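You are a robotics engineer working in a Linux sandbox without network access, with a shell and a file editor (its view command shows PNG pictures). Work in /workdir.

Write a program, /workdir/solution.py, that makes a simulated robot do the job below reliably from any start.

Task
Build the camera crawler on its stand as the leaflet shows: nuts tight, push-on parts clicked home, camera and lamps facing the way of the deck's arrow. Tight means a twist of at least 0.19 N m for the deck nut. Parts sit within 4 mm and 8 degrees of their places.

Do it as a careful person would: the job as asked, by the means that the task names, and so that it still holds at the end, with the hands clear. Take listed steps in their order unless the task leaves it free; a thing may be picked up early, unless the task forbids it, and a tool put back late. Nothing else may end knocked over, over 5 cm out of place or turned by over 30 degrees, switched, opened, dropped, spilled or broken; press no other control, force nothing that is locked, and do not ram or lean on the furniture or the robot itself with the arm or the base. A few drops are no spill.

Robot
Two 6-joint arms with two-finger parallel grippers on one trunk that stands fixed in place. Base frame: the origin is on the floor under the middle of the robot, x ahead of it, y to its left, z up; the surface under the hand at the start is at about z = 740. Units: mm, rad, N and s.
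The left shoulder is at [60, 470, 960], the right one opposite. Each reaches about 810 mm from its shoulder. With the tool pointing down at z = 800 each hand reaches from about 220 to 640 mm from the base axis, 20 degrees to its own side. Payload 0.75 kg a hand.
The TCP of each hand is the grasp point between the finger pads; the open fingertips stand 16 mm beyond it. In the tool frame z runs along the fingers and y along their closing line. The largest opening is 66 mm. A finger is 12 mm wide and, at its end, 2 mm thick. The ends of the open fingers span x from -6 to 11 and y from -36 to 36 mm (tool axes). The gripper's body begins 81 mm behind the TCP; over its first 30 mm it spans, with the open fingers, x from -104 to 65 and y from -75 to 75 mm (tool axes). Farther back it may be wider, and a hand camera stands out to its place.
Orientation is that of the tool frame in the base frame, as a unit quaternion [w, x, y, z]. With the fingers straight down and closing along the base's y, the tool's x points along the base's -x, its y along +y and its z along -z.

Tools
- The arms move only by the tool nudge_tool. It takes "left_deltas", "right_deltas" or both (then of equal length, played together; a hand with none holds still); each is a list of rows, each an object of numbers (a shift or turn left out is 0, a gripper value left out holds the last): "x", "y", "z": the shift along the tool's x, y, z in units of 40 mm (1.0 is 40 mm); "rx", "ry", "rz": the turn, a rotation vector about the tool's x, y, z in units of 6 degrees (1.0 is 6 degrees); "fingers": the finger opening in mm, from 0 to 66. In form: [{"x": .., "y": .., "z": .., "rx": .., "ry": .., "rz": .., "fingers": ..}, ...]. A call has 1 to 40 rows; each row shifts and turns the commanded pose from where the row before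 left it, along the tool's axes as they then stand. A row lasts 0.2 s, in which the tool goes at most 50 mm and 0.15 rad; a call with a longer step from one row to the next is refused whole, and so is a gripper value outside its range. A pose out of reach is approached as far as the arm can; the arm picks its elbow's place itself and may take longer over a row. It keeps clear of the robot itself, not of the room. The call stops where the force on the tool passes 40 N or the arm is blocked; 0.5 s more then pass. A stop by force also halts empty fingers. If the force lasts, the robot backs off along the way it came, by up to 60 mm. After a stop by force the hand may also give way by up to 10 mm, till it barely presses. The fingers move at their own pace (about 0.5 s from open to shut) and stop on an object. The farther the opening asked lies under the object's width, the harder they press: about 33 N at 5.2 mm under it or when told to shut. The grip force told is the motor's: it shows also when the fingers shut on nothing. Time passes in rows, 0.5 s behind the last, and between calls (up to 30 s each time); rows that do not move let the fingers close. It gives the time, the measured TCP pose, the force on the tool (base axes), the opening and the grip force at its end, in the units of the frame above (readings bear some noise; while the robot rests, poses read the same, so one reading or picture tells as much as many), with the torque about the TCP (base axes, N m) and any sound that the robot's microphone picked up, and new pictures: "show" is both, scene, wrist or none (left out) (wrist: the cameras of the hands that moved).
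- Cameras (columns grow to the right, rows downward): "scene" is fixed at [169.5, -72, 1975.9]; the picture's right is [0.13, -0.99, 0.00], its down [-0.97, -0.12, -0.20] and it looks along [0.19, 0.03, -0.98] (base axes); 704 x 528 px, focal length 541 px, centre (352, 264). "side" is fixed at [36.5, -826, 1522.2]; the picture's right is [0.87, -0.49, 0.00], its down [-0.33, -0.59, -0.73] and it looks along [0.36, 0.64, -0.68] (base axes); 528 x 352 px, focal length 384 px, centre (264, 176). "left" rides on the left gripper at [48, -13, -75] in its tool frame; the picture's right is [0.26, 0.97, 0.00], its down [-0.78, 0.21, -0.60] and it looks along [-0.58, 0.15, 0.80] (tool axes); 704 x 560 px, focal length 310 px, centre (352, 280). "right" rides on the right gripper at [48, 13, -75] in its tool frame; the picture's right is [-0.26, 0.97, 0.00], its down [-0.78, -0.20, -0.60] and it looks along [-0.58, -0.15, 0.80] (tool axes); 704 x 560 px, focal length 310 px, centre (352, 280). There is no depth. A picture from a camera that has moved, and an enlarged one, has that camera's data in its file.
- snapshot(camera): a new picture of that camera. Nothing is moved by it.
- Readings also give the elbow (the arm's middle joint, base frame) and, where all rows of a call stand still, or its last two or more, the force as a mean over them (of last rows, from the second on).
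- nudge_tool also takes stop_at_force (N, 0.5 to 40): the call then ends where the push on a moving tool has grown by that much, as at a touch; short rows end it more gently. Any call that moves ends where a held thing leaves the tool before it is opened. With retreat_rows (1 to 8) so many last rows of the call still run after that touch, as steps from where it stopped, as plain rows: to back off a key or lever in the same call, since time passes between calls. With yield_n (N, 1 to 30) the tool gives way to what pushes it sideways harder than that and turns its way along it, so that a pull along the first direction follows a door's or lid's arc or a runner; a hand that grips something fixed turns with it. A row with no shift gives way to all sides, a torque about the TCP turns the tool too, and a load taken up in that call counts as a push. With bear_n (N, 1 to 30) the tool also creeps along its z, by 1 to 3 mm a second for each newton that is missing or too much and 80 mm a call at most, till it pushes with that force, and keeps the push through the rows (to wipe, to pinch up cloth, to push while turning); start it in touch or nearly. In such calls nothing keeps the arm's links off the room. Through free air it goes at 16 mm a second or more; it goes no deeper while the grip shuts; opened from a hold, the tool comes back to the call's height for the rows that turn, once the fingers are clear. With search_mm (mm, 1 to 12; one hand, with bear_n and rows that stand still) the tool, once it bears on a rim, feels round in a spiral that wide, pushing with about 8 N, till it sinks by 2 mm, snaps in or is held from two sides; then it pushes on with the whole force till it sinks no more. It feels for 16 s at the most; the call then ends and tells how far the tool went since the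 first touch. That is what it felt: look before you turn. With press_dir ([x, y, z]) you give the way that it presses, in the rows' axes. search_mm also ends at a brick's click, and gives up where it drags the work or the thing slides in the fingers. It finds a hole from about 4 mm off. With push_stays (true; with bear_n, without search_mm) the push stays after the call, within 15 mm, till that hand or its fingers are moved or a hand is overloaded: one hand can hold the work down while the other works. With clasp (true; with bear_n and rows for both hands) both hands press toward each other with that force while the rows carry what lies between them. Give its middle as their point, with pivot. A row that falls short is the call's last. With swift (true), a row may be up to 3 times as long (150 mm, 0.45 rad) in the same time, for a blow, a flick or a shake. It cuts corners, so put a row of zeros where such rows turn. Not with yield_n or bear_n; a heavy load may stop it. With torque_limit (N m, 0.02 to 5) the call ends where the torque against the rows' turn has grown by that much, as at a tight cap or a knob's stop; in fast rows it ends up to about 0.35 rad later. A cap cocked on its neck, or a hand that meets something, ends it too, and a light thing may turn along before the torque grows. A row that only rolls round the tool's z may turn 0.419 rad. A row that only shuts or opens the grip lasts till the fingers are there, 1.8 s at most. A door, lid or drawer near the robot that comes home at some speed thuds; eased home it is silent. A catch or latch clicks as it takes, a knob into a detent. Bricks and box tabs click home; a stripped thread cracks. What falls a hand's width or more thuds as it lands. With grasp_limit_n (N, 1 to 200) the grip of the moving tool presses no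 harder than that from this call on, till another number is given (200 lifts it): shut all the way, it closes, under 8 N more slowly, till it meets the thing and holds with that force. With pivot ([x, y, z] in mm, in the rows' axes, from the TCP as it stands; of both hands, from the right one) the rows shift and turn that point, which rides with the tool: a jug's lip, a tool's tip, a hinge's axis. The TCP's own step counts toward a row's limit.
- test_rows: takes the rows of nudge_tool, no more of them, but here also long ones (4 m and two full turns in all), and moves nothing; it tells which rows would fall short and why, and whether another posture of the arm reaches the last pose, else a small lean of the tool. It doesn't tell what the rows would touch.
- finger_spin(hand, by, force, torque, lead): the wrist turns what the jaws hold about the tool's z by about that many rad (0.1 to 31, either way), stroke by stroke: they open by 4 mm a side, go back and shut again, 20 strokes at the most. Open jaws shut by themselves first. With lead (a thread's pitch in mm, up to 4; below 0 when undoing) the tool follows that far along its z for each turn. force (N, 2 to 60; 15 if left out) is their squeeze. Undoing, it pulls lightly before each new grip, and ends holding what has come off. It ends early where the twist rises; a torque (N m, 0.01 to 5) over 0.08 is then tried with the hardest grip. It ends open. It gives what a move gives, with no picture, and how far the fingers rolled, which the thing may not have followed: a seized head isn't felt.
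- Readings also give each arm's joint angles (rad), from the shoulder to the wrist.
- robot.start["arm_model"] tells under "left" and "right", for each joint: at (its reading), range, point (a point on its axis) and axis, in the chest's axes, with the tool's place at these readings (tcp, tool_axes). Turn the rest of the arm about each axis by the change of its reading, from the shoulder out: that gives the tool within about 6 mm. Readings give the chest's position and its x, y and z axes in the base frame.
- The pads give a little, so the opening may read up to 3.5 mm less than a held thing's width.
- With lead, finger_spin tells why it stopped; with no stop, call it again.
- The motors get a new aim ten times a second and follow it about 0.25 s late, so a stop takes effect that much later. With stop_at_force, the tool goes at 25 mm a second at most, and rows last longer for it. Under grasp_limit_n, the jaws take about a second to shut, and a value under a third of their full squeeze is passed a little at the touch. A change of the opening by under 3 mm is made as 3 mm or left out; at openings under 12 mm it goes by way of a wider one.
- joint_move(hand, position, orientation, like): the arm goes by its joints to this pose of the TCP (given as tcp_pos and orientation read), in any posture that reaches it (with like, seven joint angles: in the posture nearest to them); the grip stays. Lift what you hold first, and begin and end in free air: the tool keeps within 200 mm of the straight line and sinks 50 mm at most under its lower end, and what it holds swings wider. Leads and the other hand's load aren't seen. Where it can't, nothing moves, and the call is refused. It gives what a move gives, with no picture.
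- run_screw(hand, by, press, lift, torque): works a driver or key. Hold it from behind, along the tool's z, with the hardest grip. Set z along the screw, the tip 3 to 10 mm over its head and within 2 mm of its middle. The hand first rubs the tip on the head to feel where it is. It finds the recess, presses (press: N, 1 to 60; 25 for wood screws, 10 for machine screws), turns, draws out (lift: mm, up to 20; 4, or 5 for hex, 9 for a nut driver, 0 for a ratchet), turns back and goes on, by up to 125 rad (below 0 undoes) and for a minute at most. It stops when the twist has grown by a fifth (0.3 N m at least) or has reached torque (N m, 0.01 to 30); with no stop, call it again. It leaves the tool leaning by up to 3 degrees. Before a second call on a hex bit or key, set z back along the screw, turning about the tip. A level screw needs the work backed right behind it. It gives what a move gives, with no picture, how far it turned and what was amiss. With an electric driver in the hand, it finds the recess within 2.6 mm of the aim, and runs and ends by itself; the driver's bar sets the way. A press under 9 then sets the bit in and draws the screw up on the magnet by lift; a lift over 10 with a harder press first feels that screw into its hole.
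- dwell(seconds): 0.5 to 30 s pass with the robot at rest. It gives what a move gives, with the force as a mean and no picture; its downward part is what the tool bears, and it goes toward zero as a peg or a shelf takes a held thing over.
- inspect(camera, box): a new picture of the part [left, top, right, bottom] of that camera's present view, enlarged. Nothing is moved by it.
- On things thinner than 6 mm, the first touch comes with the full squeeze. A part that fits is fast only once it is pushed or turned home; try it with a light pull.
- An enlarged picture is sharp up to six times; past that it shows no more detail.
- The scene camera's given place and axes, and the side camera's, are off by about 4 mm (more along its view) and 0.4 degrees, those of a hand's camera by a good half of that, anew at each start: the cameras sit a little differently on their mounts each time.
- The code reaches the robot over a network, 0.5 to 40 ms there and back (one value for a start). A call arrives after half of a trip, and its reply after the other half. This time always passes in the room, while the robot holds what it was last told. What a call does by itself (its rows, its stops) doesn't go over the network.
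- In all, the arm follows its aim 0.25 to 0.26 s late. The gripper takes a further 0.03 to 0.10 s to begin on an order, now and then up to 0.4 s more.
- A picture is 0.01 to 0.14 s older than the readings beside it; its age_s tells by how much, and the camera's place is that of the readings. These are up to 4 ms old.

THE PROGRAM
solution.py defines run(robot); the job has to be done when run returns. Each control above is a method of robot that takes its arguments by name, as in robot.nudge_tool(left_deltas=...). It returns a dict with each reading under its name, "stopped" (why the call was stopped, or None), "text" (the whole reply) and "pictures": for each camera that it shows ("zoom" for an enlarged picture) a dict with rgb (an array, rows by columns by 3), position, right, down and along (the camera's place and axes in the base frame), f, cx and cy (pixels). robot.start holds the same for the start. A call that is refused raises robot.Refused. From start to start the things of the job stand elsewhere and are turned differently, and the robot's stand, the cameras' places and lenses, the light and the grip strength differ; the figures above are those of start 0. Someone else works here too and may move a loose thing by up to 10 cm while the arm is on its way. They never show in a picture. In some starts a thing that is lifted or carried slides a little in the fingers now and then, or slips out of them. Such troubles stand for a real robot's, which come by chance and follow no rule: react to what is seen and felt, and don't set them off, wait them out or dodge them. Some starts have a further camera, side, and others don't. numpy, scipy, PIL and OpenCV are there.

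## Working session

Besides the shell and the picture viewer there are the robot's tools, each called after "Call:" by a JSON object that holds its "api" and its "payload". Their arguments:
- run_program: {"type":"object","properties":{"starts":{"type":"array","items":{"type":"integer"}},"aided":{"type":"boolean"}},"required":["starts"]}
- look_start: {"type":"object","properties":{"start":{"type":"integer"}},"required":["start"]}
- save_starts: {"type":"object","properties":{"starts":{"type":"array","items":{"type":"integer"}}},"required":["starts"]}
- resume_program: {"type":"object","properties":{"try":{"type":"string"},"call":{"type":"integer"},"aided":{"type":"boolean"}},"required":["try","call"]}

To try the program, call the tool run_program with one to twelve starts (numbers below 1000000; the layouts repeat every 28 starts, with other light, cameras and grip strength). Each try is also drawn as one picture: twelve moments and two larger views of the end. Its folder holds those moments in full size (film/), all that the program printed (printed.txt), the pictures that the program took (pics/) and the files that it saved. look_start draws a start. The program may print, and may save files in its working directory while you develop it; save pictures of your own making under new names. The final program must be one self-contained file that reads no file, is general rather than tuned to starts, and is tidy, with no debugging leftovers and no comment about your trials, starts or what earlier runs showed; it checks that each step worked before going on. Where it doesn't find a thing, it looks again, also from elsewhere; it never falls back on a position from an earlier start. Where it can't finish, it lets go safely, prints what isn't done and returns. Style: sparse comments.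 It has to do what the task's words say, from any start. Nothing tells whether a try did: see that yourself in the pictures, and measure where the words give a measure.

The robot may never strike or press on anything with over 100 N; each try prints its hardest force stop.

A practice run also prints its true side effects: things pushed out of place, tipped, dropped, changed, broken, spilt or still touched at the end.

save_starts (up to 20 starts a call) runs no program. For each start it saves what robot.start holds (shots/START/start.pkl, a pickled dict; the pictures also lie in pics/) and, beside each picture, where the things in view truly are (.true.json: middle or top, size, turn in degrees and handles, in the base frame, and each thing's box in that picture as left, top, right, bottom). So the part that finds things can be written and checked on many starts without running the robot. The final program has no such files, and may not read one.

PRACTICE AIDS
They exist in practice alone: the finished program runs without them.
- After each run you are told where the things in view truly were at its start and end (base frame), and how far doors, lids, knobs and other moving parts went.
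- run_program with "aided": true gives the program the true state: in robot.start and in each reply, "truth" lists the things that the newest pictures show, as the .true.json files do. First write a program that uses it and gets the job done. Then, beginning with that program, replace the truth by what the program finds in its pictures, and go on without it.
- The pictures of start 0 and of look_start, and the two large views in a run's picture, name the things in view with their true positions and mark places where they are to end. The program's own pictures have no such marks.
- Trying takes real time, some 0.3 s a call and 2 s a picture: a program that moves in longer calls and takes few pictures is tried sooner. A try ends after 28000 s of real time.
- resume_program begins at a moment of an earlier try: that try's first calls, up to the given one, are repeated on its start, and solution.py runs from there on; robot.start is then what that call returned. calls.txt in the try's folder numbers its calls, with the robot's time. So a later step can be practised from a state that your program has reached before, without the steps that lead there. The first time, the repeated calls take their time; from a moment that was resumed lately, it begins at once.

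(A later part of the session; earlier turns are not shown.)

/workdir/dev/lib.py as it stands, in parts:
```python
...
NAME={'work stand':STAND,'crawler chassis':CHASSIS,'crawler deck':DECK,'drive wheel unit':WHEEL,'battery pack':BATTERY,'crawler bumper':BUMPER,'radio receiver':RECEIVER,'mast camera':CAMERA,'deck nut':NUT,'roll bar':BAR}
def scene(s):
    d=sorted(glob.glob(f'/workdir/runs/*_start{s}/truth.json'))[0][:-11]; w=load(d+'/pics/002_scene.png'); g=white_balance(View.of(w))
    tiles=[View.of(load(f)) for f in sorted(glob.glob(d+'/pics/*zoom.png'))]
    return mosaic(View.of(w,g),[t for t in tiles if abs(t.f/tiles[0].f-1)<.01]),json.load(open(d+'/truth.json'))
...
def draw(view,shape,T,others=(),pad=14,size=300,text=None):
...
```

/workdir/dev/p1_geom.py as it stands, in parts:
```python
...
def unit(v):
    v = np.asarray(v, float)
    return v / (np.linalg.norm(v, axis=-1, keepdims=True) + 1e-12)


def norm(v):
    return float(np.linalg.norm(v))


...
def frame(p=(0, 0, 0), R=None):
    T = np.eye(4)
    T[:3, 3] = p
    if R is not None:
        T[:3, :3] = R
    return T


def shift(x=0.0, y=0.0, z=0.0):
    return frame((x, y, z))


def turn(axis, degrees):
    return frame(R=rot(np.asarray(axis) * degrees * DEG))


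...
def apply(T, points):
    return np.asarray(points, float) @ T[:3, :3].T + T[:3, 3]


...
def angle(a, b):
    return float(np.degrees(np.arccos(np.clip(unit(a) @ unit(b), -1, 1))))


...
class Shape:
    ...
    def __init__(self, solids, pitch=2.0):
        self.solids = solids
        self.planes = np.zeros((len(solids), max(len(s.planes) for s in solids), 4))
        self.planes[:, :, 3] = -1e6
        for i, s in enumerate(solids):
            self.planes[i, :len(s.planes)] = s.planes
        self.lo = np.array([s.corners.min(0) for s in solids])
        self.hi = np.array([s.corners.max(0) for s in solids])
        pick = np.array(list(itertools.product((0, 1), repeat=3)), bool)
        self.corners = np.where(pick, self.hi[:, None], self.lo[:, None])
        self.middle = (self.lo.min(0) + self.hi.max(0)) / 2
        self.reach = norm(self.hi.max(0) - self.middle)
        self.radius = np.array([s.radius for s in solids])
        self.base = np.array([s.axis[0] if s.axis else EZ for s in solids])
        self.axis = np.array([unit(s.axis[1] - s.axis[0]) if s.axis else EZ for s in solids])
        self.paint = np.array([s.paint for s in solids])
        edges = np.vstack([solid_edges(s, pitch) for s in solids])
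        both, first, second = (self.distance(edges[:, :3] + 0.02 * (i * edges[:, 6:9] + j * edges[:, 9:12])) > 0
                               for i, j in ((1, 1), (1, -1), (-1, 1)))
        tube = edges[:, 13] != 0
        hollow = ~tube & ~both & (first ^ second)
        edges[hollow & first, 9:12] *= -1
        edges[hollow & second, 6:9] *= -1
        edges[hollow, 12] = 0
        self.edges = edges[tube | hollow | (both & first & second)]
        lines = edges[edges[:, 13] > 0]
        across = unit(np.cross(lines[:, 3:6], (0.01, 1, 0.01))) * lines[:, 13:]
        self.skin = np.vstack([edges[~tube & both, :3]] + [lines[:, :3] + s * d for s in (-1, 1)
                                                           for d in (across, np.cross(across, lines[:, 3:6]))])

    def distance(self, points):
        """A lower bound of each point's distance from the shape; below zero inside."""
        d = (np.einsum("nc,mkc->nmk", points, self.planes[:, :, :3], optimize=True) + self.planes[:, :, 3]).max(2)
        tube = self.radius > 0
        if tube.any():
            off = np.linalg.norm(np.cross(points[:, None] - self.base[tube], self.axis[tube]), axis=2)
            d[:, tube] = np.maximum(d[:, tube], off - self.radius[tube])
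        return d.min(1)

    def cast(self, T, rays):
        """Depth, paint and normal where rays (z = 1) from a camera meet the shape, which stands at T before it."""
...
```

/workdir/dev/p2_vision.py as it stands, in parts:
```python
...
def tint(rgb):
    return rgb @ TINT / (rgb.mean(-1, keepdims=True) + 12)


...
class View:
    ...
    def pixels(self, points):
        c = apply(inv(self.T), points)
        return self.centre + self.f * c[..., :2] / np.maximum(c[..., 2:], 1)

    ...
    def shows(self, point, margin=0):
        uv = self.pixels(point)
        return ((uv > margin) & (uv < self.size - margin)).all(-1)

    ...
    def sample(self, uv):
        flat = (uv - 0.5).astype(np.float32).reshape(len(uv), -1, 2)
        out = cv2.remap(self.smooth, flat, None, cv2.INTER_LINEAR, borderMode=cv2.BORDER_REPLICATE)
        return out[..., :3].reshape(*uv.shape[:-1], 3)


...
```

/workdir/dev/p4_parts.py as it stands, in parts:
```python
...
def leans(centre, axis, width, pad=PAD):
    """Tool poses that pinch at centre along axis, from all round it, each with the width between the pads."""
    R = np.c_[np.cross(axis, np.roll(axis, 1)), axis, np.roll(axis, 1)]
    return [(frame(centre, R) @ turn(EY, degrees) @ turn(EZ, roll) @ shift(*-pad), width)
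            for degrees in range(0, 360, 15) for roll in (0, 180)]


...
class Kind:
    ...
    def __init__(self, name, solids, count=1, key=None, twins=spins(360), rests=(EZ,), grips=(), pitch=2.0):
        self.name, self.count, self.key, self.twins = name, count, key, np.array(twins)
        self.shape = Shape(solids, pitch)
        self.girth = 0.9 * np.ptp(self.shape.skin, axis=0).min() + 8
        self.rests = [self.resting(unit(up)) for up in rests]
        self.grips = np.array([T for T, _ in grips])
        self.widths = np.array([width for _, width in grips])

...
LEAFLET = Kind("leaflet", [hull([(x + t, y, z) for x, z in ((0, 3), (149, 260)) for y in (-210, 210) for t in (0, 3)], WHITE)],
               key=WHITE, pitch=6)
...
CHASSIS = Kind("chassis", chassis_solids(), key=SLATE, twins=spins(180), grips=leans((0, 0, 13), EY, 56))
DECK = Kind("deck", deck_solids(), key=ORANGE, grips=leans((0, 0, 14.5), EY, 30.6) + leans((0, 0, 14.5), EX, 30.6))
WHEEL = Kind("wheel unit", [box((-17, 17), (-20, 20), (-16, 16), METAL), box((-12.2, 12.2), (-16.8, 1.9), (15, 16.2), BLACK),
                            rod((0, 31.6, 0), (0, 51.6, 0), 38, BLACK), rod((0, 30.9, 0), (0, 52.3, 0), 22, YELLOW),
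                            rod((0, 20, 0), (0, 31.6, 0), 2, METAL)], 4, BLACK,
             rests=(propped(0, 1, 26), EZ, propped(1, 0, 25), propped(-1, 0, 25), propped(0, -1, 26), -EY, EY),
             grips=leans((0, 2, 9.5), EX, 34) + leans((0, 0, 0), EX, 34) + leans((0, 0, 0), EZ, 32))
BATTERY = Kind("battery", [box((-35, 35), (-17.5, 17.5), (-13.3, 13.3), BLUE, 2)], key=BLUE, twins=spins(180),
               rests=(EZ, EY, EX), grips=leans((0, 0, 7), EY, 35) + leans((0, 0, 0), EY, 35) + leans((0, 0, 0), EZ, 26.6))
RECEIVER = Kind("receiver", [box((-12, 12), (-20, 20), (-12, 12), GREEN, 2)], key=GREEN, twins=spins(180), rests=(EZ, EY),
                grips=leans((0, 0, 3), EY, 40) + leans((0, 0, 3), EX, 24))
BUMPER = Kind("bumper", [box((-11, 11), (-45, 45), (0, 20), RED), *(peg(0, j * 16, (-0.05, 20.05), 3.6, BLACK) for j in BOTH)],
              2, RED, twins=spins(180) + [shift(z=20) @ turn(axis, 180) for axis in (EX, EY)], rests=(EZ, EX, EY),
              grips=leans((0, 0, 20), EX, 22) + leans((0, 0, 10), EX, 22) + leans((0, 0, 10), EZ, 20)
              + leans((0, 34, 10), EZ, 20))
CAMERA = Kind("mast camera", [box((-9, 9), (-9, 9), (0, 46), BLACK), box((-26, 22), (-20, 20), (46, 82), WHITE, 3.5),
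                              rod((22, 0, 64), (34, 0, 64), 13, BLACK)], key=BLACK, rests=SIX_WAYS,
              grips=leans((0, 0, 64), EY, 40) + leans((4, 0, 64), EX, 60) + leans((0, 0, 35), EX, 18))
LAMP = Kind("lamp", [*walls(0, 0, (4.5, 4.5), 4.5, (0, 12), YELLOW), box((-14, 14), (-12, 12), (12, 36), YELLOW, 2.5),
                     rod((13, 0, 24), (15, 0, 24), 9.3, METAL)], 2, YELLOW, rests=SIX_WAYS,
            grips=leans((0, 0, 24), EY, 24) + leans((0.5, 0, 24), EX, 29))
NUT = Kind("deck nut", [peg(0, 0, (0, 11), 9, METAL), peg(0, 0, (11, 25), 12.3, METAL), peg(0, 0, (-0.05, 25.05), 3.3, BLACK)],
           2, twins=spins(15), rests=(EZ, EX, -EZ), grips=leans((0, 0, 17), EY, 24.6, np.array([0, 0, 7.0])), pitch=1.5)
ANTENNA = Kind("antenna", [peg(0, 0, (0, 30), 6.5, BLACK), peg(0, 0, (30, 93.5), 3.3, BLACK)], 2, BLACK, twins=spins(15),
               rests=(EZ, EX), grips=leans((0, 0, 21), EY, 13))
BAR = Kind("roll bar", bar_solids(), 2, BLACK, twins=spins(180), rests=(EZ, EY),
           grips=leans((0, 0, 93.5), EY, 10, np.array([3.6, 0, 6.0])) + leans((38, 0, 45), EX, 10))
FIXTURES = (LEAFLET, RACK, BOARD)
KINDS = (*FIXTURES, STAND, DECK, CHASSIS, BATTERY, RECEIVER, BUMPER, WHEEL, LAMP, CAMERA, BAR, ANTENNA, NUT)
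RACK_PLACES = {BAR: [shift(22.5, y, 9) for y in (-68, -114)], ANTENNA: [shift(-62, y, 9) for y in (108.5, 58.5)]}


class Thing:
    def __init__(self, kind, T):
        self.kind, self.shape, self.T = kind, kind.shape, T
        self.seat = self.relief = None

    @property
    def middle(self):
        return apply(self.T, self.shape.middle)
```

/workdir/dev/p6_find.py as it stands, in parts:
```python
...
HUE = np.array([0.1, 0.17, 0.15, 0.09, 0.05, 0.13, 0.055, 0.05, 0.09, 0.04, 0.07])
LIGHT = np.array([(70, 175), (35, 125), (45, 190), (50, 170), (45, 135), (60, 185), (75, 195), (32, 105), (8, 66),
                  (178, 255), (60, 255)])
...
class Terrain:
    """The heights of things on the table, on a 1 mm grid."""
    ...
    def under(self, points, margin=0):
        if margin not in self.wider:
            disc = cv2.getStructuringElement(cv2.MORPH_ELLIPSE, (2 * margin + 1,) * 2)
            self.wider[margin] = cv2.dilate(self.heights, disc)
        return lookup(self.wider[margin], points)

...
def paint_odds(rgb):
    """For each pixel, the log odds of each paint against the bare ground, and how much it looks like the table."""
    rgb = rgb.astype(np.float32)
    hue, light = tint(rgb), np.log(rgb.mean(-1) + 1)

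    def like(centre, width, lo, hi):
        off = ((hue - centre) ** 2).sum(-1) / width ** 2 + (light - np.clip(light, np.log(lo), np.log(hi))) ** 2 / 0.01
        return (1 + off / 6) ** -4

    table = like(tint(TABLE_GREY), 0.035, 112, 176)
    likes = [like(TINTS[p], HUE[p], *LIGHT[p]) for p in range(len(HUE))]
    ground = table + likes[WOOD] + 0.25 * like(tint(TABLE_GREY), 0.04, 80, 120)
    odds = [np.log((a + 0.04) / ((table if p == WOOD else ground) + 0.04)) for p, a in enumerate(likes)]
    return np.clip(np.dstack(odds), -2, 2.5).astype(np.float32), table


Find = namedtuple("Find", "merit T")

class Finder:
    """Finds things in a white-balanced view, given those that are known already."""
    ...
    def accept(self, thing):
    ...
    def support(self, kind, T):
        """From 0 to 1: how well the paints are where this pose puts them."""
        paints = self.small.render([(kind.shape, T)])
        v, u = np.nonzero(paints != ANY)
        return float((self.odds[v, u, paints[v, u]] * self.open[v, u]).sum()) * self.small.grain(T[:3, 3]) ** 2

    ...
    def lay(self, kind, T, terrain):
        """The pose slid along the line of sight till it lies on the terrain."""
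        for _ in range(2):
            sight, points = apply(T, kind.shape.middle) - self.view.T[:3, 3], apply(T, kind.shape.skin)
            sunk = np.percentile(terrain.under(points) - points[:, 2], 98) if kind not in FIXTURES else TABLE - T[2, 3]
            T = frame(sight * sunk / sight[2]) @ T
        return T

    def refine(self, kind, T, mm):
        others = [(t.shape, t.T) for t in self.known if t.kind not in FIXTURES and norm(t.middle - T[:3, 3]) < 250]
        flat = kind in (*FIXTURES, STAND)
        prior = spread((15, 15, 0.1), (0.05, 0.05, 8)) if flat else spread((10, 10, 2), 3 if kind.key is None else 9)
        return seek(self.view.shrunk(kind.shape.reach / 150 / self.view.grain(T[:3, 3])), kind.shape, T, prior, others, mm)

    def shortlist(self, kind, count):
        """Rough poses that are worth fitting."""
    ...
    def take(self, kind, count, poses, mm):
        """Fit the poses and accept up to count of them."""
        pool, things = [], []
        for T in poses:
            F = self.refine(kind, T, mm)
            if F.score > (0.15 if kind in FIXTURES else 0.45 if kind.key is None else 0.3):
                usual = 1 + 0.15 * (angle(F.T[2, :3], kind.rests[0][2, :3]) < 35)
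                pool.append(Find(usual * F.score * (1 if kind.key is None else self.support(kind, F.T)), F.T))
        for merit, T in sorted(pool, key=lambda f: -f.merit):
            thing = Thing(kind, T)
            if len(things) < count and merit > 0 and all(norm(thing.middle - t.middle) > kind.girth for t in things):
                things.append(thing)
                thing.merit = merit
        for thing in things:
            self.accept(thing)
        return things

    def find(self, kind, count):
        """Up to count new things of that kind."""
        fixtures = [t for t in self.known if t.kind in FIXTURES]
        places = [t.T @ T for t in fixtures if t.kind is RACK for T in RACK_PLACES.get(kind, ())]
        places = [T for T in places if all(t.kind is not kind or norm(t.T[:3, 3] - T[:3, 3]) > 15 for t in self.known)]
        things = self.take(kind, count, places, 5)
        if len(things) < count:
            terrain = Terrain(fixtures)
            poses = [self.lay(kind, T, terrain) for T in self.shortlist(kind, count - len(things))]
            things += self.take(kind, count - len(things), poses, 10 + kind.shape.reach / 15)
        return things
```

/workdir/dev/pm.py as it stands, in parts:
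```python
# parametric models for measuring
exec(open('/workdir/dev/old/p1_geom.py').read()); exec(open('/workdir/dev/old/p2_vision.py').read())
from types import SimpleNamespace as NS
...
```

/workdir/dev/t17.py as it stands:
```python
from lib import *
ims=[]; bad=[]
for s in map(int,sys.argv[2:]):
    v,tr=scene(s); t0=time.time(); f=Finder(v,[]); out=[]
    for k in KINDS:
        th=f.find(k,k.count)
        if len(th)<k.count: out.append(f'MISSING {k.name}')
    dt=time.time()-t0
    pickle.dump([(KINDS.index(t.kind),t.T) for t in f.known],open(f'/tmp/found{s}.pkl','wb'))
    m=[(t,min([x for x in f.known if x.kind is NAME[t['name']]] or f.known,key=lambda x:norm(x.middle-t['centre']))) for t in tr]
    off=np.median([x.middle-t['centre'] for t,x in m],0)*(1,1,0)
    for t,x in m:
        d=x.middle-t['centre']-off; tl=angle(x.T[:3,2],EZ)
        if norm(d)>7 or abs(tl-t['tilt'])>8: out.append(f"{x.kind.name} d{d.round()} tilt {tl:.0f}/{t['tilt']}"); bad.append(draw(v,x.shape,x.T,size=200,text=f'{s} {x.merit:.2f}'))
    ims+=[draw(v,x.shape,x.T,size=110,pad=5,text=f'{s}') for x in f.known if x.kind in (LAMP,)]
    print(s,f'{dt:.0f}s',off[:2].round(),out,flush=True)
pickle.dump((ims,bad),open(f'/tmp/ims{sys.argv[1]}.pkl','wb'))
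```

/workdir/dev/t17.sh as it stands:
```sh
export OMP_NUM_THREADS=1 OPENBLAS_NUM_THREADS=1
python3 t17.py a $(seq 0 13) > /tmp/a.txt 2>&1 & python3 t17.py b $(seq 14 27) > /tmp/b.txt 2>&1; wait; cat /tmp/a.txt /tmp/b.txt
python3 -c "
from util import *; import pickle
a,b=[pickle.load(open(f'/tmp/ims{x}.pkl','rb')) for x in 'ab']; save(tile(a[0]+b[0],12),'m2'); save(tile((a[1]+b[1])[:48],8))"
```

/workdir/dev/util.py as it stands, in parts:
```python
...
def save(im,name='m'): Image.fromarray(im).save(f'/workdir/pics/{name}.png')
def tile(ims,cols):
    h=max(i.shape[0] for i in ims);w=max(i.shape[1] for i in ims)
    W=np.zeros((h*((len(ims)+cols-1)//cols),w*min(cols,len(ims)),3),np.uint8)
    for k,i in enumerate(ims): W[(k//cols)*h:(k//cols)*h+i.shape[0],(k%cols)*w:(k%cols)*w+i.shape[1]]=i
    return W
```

View /workdir/pics/m.png

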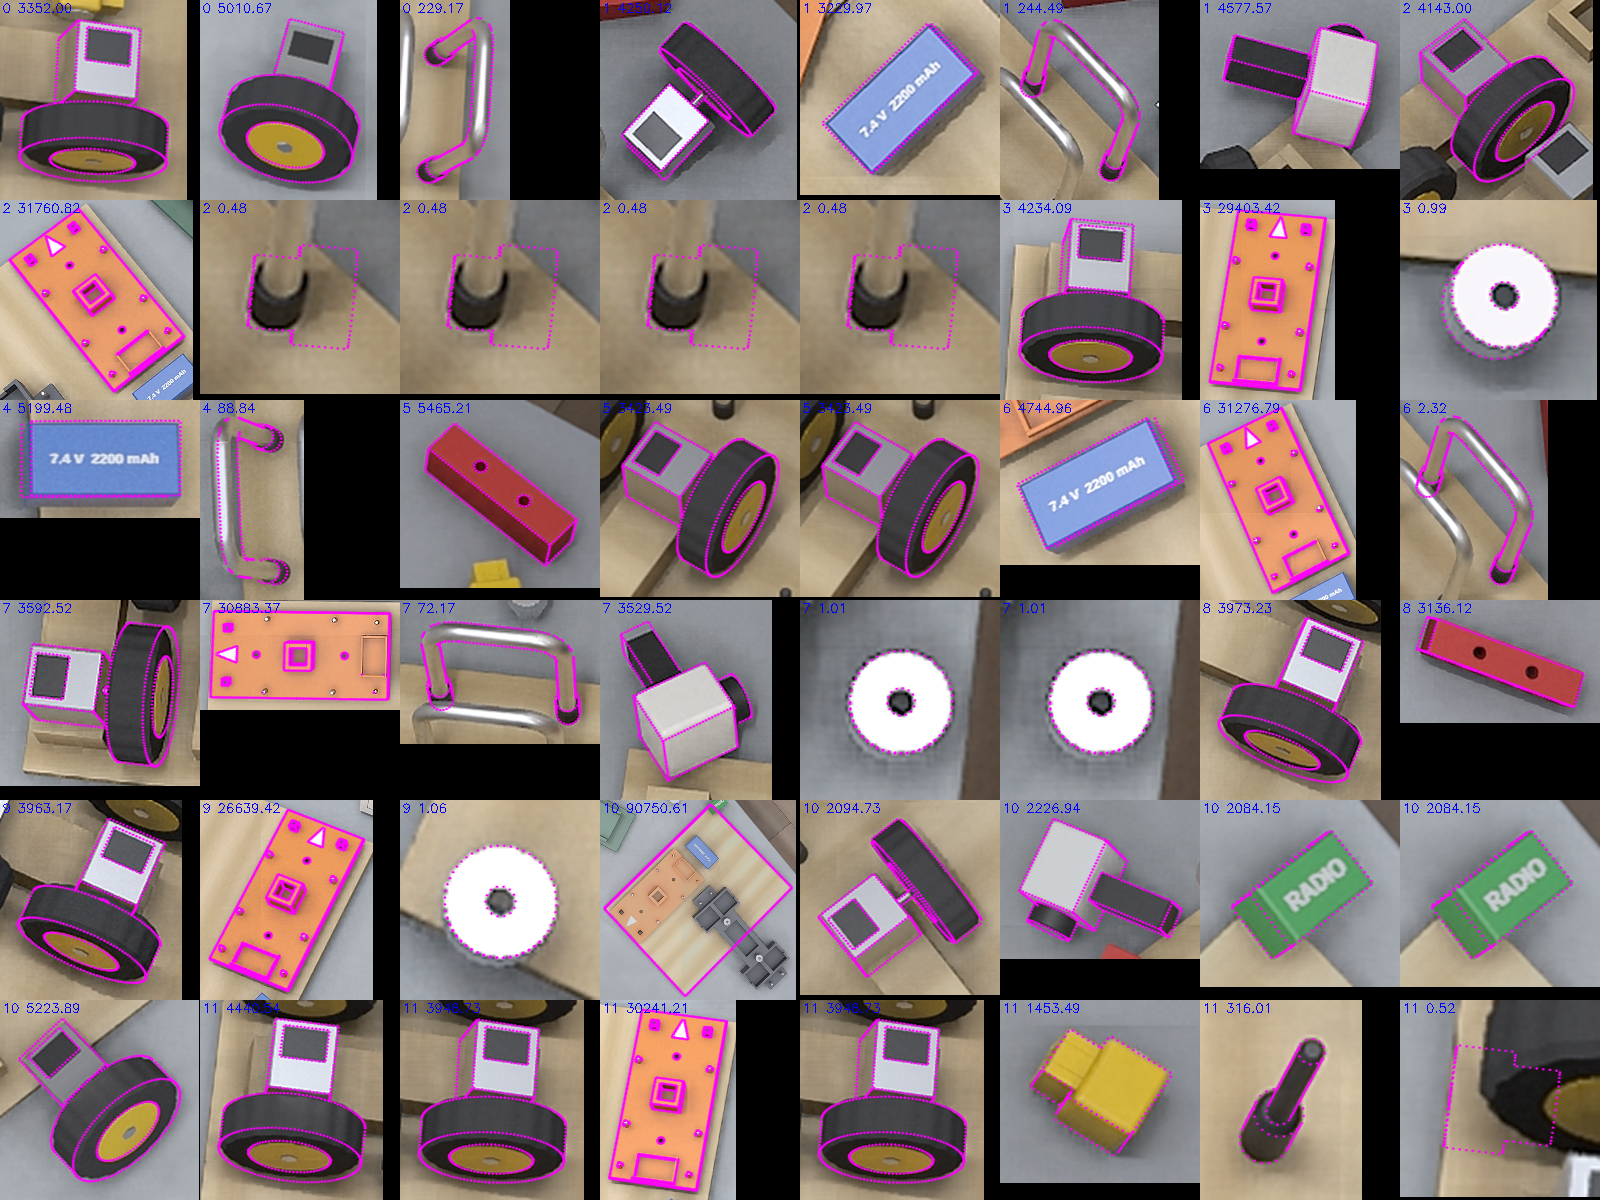

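```bash
cd /workdir/dev; python3 - <<'E'
s=open('p1_geom.py').read()
a=s.index("        lines = edges[edges[:, 13] > 0]"); b=s.index("    def distance")
s=s[:a]+'''        lines = edges[edges[:, 13] > 0]
        across = unit(np.cross(lines[:, 3:6], (0.01, 1, 0.01))) * lines[:, 13:]
        diagonals = [np.linspace(a, b, int(norm(b - a) / 6)) for s in solids if s.axis is None
                     for a, b in itertools.combinations(s.corners, 2) if norm(b - a) > 120]
        self.skin = np.vstack([edges[~tube & both, :3], *diagonals] +
                              [lines[:, :3] + s * d for s in (-1, 1) for d in (across, np.cross(across, lines[:, 3:6]))])

'''+s[b:]
open('p1_geom.py','w').write(s)
s=open('p6_find.py').read()
s=s.replace("np.percentile(terrain.under(points) - points[:, 2], 98)","np.sort(terrain.under(points) - points[:, 2])[-4]")
s=s.replace('''    return np.clip(np.dstack(odds), -2, 2.5).astype(np.float32), table''','''    odds[METAL] = np.maximum(odds[METAL], 0.2)
    return np.clip(np.dstack(odds), -2, 2.5).astype(np.float32), table''')
a=s.index("            if F.score > (0.15"); b=s.index("        for merit, T in sorted(pool")
s=s[:a]+'''            least = 0.12 if kind in FIXTURES else 0.45 if kind is NUT else 0.27
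            if F.score > least:
                usual = 1.4 if angle(F.T[2, :3], kind.rests[0][2, :3]) < 35 and kind not in (LAMP, CAMERA) else 1
                painted = 1 if kind is NUT else self.support(kind, F.T)
                pool.append(Find(usual * (F.score - 0.8 * least) * F.count * painted, F.T))
'''+s[b:]
s=s.replace('''        if len(things) < count:
            terrain = Terrain(fixtures)
            poses = [self.lay(kind, T, terrain) for T in self.shortlist(kind, count - len(things))]
            things += self.take(kind, count - len(things), poses, 10 + kind.shape.reach / 15)
        return things''','''        terrain = Terrain(fixtures)
        while len(things) < count:
            poses = [self.lay(kind, T, terrain) for T in self.shortlist(kind, count - len(things))]
            new = self.take(kind, count - len(things), poses, 10 + kind.shape.reach / 15)
            if not new:
                break
            things += new
        return things''')
s=s.replace('''            if len(things) < count and merit > 0 and all(norm(thing.middle - t.middle) > kind.girth for t in things):
                things.append(thing)
                thing.merit = merit
        for thing in things:
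            self.accept(thing)
''','''            uv = self.small.pixels(apply(T, kind.shape.skin)).clip(0, self.small.size - 1).astype(int)
            if len(things) < count and merit > 0.3 * max(f.merit for f in pool) > 0 and self.open[uv[:, 1], uv[:, 0]].mean() > 0.5:
                things.append(thing)
                thing.merit = merit
                self.accept(thing)
''')
open('p6_find.py','w').write(s)
s=open('p4_parts.py').read()
s=s.replace('''        self.girth = 0.9 * np.ptp(self.shape.skin, axis=0).min() + 8
''','')
open('p4_parts.py','w').write(s)
s=open('t17.py').read()
s=s.replace("for t in tr]","for t in tr if any(x.kind is NAME[t['name']] for x in f.known)]").replace("norm(d)>7 or abs(tl-t['tilt'])>8","norm(d)>10 or abs(tl-t['tilt'])>13")
s=s.replace("bad.append(draw(v,x.shape,x.T,size=200,text=f'{s} {x.merit:.2f}'))","bad.append(draw(v,x.shape,x.T if norm(d)<30 else frame(-d)@x.T,size=200,pad=25,text=f'{s} {x.merit:.0f} {norm(d):.0f}'))")
open('t17.py','w').write(s)
E
bash t17.sh
```

```text
0 14s [-7.  9.] []
1 14s [6. 1.] []
2 15s [-9.  4.] []
3 13s [-7.  5.] ['wheel unit d[-49.   1.  -1.] tilt 5/0']
4 15s [-2.  8.] []
5 15s [ 8. -9.] []
6 17s [-9.  4.] ['wheel unit d[-7.  7.  6.] tilt 157/32']
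7 13s [-10.   7.] ['wheel unit d[ 0. -1. -0.] tilt 23/90', 'mast camera d[ 1.  7. 10.] tilt 84/78']
8 13s [ 6. -2.] ['wheel unit d[ 4. -1. -1.] tilt 20/90', 'wheel unit d[-48.  -0.  -1.] tilt 7/0', 'bumper d[3. 1. 1.] tilt 93/0']
9 11s [-10.   2.] ['wheel unit d[-51.   0.  -1.] tilt 5/0']
10 11s [2. 6.] ['MISSING deck', 'MISSING lamp']
11 11s [0. 0.] ['wheel unit d[-49.   1.  -1.] tilt 1/0', 'wheel unit d[-48.   1.  -1.] tilt 2/0']
12 10s [ 5. -5.] []
13 15s [ 3. -1.] []
14 13s [1. 4.] []
15 15s [-2. -5.] ['wheel unit d[1. 2. 1.] tilt 25/156']
16 14s [7. 6.] ['wheel unit d[-1.  4.  2.] tilt 89/26']
17 14s [-1. 11.] ['MISSING chassis', 'MISSING deck nut']
18 17s [5. 9.] []
19 17s [-3.  1.] ['wheel unit d[-49.  -0.  -1.] tilt 2/0', 'wheel unit d[ 3. -0.  2.] tilt 80/61', 'mast camera d[-5. -3.  8.] tilt 87/86']
20 14s [ 8. -1.] []
21 12s [-9. -1.] []
22 11s [ 0. -7.] ['wheel unit d[-50.   4.  -0.] tilt 2/0']
23 12s [-0. -4.] ['MISSING leaflet', 'deck nut d[177. 250.  -8.] tilt 90/0', 'deck nut d[163. 110.  -8.] tilt 89/0']
24 10s [3. 6.] []
25 14s [14. -6.] ['deck nut d[ 85. 145.   1.] tilt 1/90']
26 11s [-1. -8.] ['wheel unit d[2. 1. 4.] tilt 88/26', 'battery d[-2.  1.  4.] tilt 88/0']
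27 14s [ 5. -7.] ['wheel unit d[-49.  -0.  -1.] tilt 5/0']
```

View /workdir/pics/m.png

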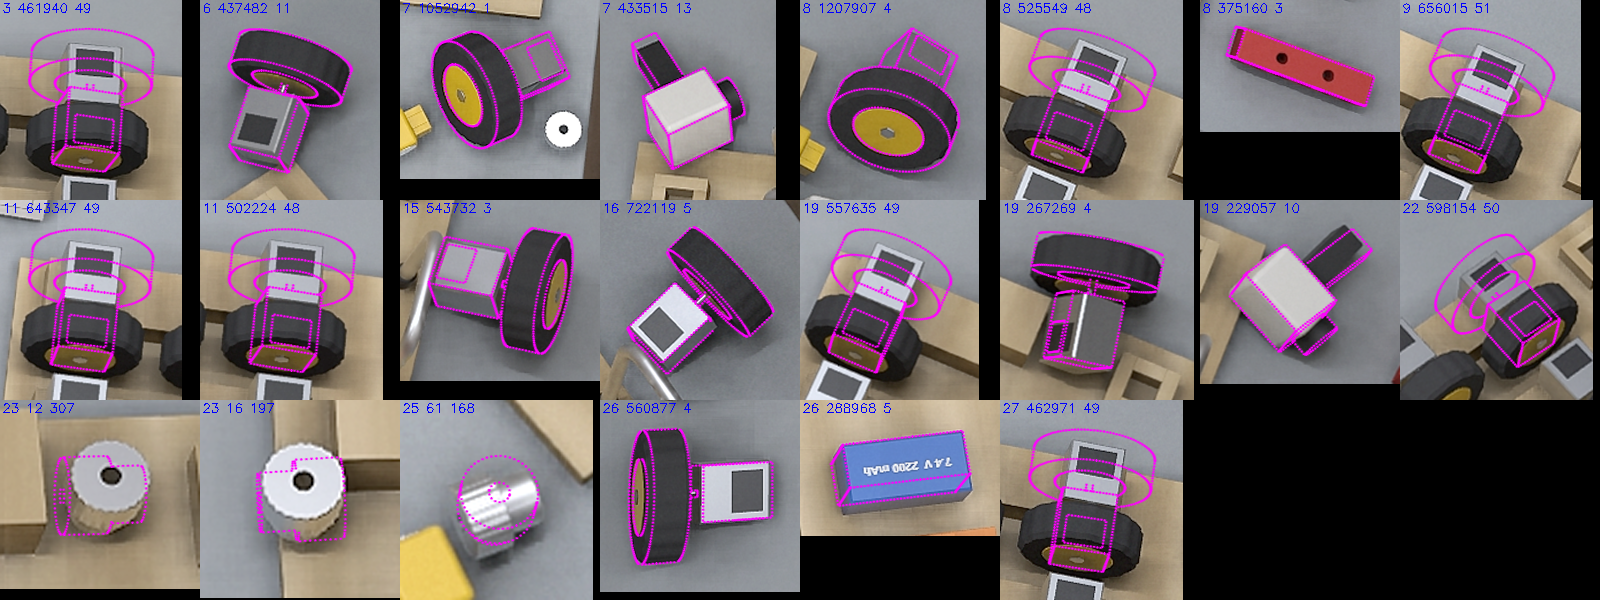

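```bash
cd /workdir/dev; python3 - <<'E'
s=open('p4_parts.py').read()
s=s.replace('''RACK_PLACES = {BAR:''','''RACK_PLACES = {WHEEL: [shift(x, y, 47) @ turn(EZ, 90) for x in (50, 140) for y in (5.5, 93.5)],
               BAR:''').replace("(-68, -114)], ANTENNA","(-68, -114)],\n               ANTENNA")
s=s.replace('''class Thing:''','''def mark(normal, level, inside, beside, lookalikes):
    """A label, lens or hole on one face: points in it and beside it, and the poses that only it tells apart."""
    u, v = np.roll(normal, 1), np.roll(normal, 2)
    return Mark(normal, *(np.array([normal * level + a * u + b * v for a, b in p]) for p in (inside, beside)), lookalikes)


def grid(us, vs):
    return list(itertools.product(us, vs))


Mark = namedtuple("Mark", "normal inside beside lookalikes")
MARKS = {
    WHEEL: mark(EZ, 16, grid((-7, 0, 7), (-12, -7, -2)), grid((-8, 0, 8), (7, 11, 15)), [turn(EY, a) for a in (90, 180, 270)]),
    LAMP: mark(EX, 14.5, grid((-4, 0, 4), (20, 24, 28)), grid((-9.3, 9.3), (14.7, 33.3)), [turn(EZ, 180)]),
    BUMPER: mark(EZ, 20, grid((-1, 1), (-17, -15, 15, 17)), grid((-3, 3), (-28, 0, 28)),
                 [shift(z=10) @ turn(EY, 90) @ shift(z=-10)]),
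    BATTERY: mark(EZ, 13.3, grid(range(-24, 25, 2), (-1.5, 0, 1.5)), grid(range(-24, 25, 8), (-9, 9)), [turn(EX, 180)]),
    RECEIVER: mark(EZ, 12, grid((-1.5, 0, 1.5), range(-13, 14)), grid((-7.5, 7.5), range(-12, 13, 6)),
                   [turn(EY, a) for a in (90, 180, 270)]),
    NUT: mark(EZ, 25, grid((-1, 1), (-1, 1)), grid((-5, 5), (-5, 5)), []),
}


class Thing:''')
s=s.replace("rests=(EZ, EY, EX), grips=leans((0, 0, 7)","rests=(EZ, EY, -EZ, EX), grips=leans((0, 0, 7)")
s=s.replace("rests=(EZ, EY),\n                grips=leans((0, 0, 3), EY, 40) + leans((0, 0, 3), EX, 24))","rests=(EZ, EX, -EZ, EY),\n                grips=leans((0, 0, 3), EY, 40) + leans((0, 0, 3), EX, 24) + leans((0, 0, 0), EZ, 24))")
open('p4_parts.py','w').write(s)
s=open('p6_find.py').read()
s=s.replace('''Find = namedtuple''','''def marked(view, kind, T, others=()):
    """From -1 to 1: whether the kind's mark shows where this pose puts it; 0 where the view can't tell."""
    if kind not in MARKS:
        return 0.0
    normal, inside, beside, _ = MARKS[kind]
    facing = unit(apply(inv(T), view.T[:3, 3]) - inside.mean(0)) @ normal
    colours = []
    for points in (inside, beside):
        c = apply(inv(view.T) @ T, points + normal)
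        seen = view.shows(apply(T, points), 2) & (cast([(kind.shape, T), *others], view.T, c / c[:, 2:])[0] > c[:, 2] - 2)
        if facing < 0.12 or seen.mean() < 0.3:
            return 0.0
        colours.append(view.sample(view.pixels(apply(T, points[seen]))).mean(0) + 15)
    contrast = np.log(colours[0] / colours[1])
    contrast = contrast[2] - contrast[0] if kind is LAMP else contrast[0] * (1 if kind in (BATTERY, RECEIVER) else -1)
    return float(np.clip(contrast / 0.16 - 1, -1, 1) * min(1, facing / 0.35))


def lookalikes(kind, T):
    return [T] + [T @ S for S in (MARKS[kind].lookalikes if kind in MARKS else ())]


Find = namedtuple''')
a=s.index("                usual = 1.4"); b=s.index("        for merit, T in sorted(pool")
s=s[:a]+'''                merit = (F.score - 0.8 * least) * F.count * (1 if kind is NUT else self.support(kind, F.T))
                pool += [Find(merit * (1 + 0.45 * marked(self.view, kind, S)), S) for S in lookalikes(kind, F.T)]
'''+s[b:]
open('p6_find.py','w').write(s)
E
cat > t19.py <<'E'
from lib import *
ims=[]
for s,K in ((10,DECK),(17,CHASSIS),(23,LEAFLET)):
    v,tr=scene(s); f=Finder(v,[])
    for k in KINDS[:KINDS.index(K)]: f.find(k,k.count)
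    im=f.small.rgb.copy(); im[...,2]=np.clip(f.odds[...,K.key]*f.open*100,0,255); ims.append(cv2.resize(im,(530,398)))
    for T in f.shortlist(K,1)[:2]:
        T=f.lay(K,T,Terrain(f.known[:3])); F=f.refine(K,T,10+K.shape.reach/15); print(s,F.score,F.count,f.support(K,F.T),F.T[:3,3]); ims+=[draw(v,K.shape,T,size=398),draw(v,K.shape,F.T,size=398)]; break
save(tile(ims,3))
E
python3 t19.py
```

```text
17 0.23664607180903371 795.7982777520606 28399.68716341866 [380.99 583.74 749.04]
23 0.8590689415018075 152.73631519470382 50580.21838297003 [777.02 132.28 740.03]
```

View /workdir/pics/m.png

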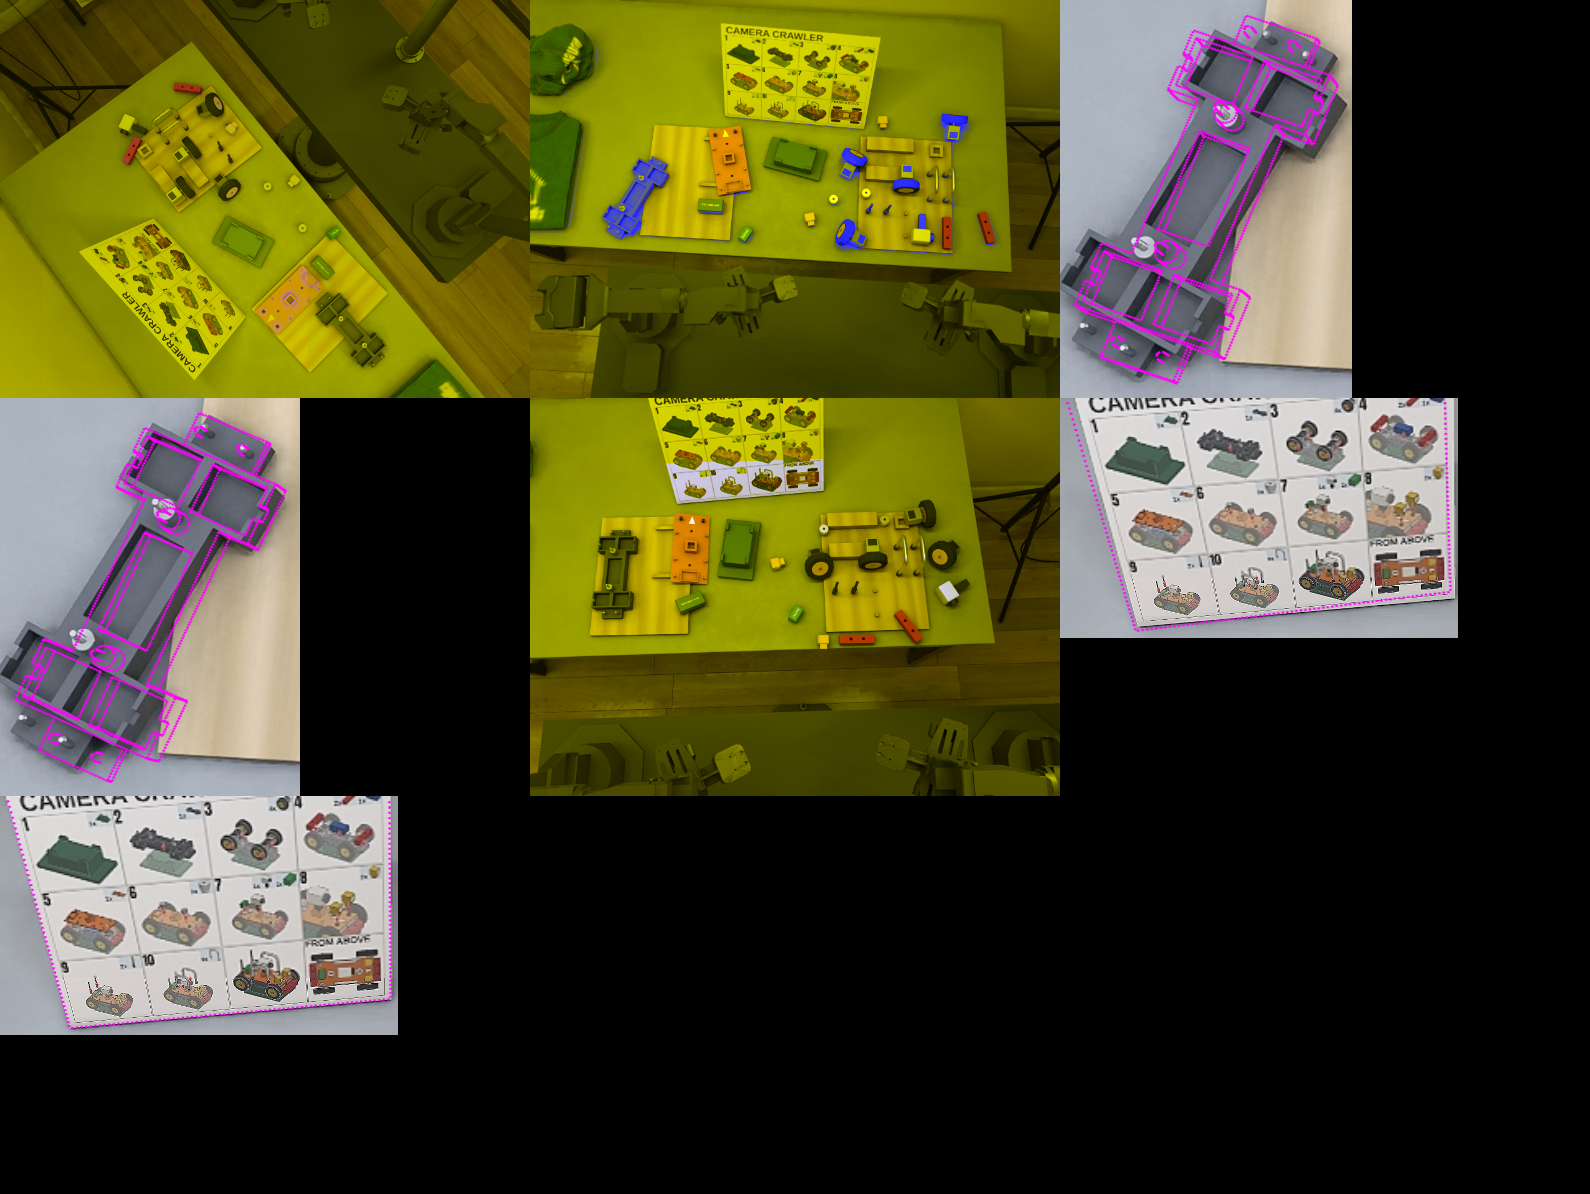

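```bash
cd /workdir/dev; python3 - <<'E'
s=open('p6_find.py').read()
s=s.replace('''    def like(centre, width, lo, hi):
        off = ((hue - centre) ** 2).sum(-1) / width ** 2 +''','''    def like(centre, width, lo, hi, glare=0.0):
        centre = centre * np.clip(hue @ centre / (centre @ centre), 1 - glare, 1)[..., None]
        off = ((hue - centre) ** 2).sum(-1) / width ** 2 +''')
s=s.replace("like(TINTS[p], HUE[p], *LIGHT[p]) for","like(TINTS[p], HUE[p], *LIGHT[p], 0.35 * (p <= BLUE)) for")
s=s.replace("LIGHT = np.array([(70, 175), (35, 125), (45, 190),","LIGHT = np.array([(70, 190), (35, 140), (45, 200),")
s=s.replace("kind.shape, T, prior, others, mm)","kind.shape, T, prior, others, mm,\n                    (-5, 0, 5) if kind in (STAND, CHASSIS, DECK) else (0,))")
s=s.replace("and self.open[uv[:, 1], uv[:, 0]].mean() > 0.5:","and (kind in FIXTURES or self.open[uv[:, 1], uv[:, 0]].mean() > 0.5):")
open('p6_find.py','w').write(s)
E
bash t17.sh
```

```text
0 16s [-6.  9.] []
1 17s [6. 1.] []
2 16s [-9.  4.] []
3 15s [-7.  5.] []
4 14s [-3.  8.] []
5 17s [ 7. -9.] []
6 21s [-9.  3.] ['wheel unit d[-7.  7.  6.] tilt 23/32']
7 15s [-10.   7.] ['mast camera d[ 0.  7. 10.] tilt 84/78']
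8 16s [ 8. -2.] ['wheel unit d[ 2.  1. -1.] tilt 159/90']
9 13s [-10.   2.] []
10 17s [2. 4.] ['MISSING lamp']
11 12s [0. 0.] []
12 12s [ 5. -5.] []
13 16s [ 3. -1.] []
14 18s [1. 4.] []
15 18s [-2. -5.] []
16 18s [7. 6.] ['battery d[1. 1. 4.] tilt 89/0']
17 18s [-1. 11.] ['MISSING chassis']
18 16s [5. 9.] []
19 15s [-3.  1.] ['wheel unit d[ 3. -0.  2.] tilt 80/61', 'mast camera d[-5. -3.  8.] tilt 87/86']
20 15s [ 8. -1.] []
21 16s [-9. -1.] []
22 16s [ 0. -7.] []
23 17s [-0. -4.] ['wheel unit d[-3.  0.  2.] tilt 90/26']
24 14s [3. 6.] []
25 18s [14. -6.] ['deck nut d[ 85. 145.   1.] tilt 1/90']
26 15s [-1. -8.] []
27 13s [ 6. -7.] []
```

View /workdir/pics/m.png

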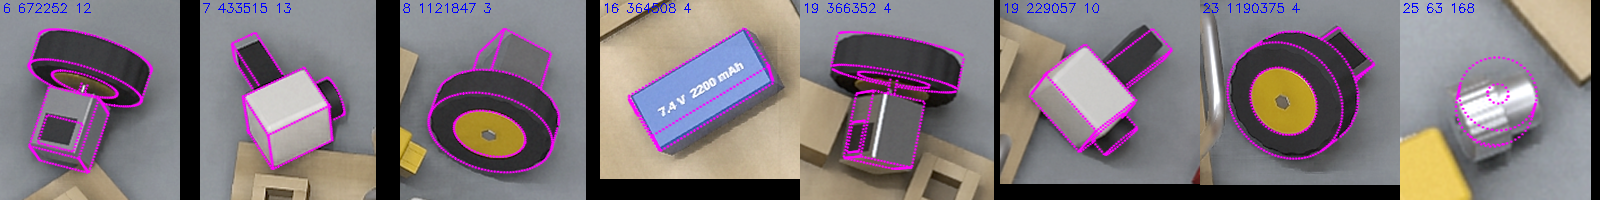

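View /workdir/pics/m2.png

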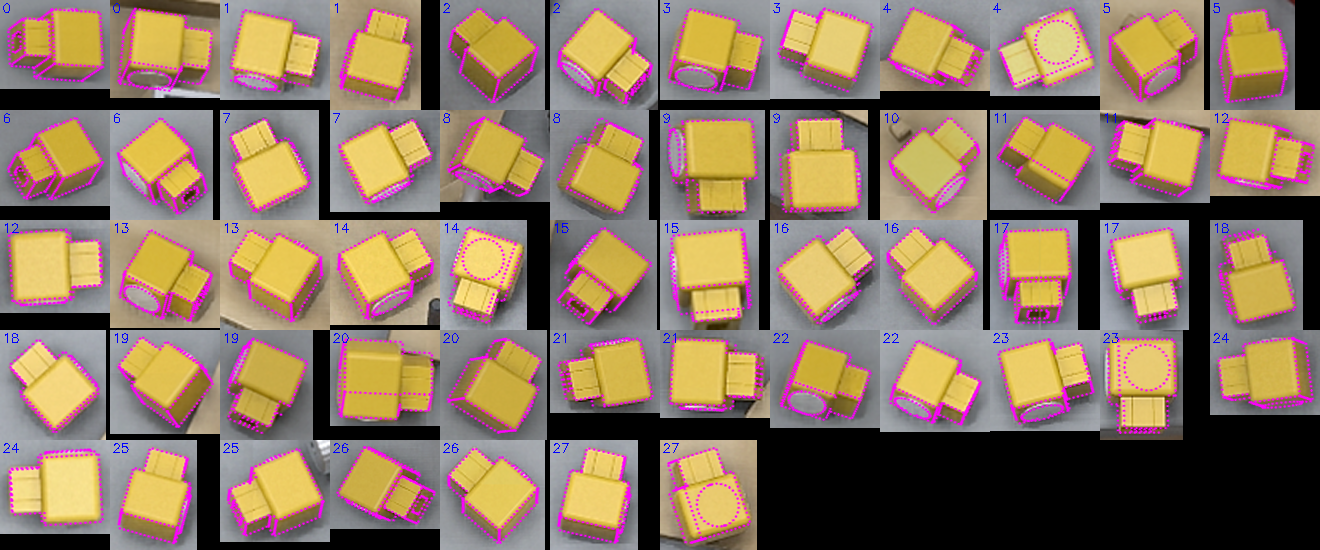

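```bash
cd /workdir/dev; python3 - <<'E'
s=open('p6_find.py').read()
s=s.replace('''    contrast = np.log(colours[0] / colours[1])
    contrast = contrast[2] - contrast[0] if kind is LAMP else contrast[0] * (1 if kind in (BATTERY, RECEIVER) else -1)
''','''    contrast = np.log(colours[0][0] / colours[1][0]) * (1 if kind in (BATTERY, RECEIVER) else -1)
    if kind is LAMP:
        contrast = 1.5 * (0.38 - tint(colours[0])[1])
''')
open('p6_find.py','w').write(s)
E
cat > t19.py <<'E'
from lib import *
ims=[]
for s,K in ((10,LAMP),(17,CHASSIS),(25,NUT),(16,BATTERY)):
    v,tr=scene(s); f=Finder(v,[])
    for k in KINDS[:KINDS.index(K)]: f.find(k,k.count)
    for T in f.shortlist(K,K.count)[:20]:
        T=f.lay(K,T,Terrain(f.known[:3])); F=f.refine(K,T,10+K.shape.reach/15)
        ims+=[draw(v,K.shape,F.T,size=150,text=f'{F.score:.2f} {F.count:.0f} {f.support(K,F.T):.0f} {marked(v,K,F.T):.1f}')]
save(tile(ims,10))
E
python3 t19.py
```

```text
(no output)
```

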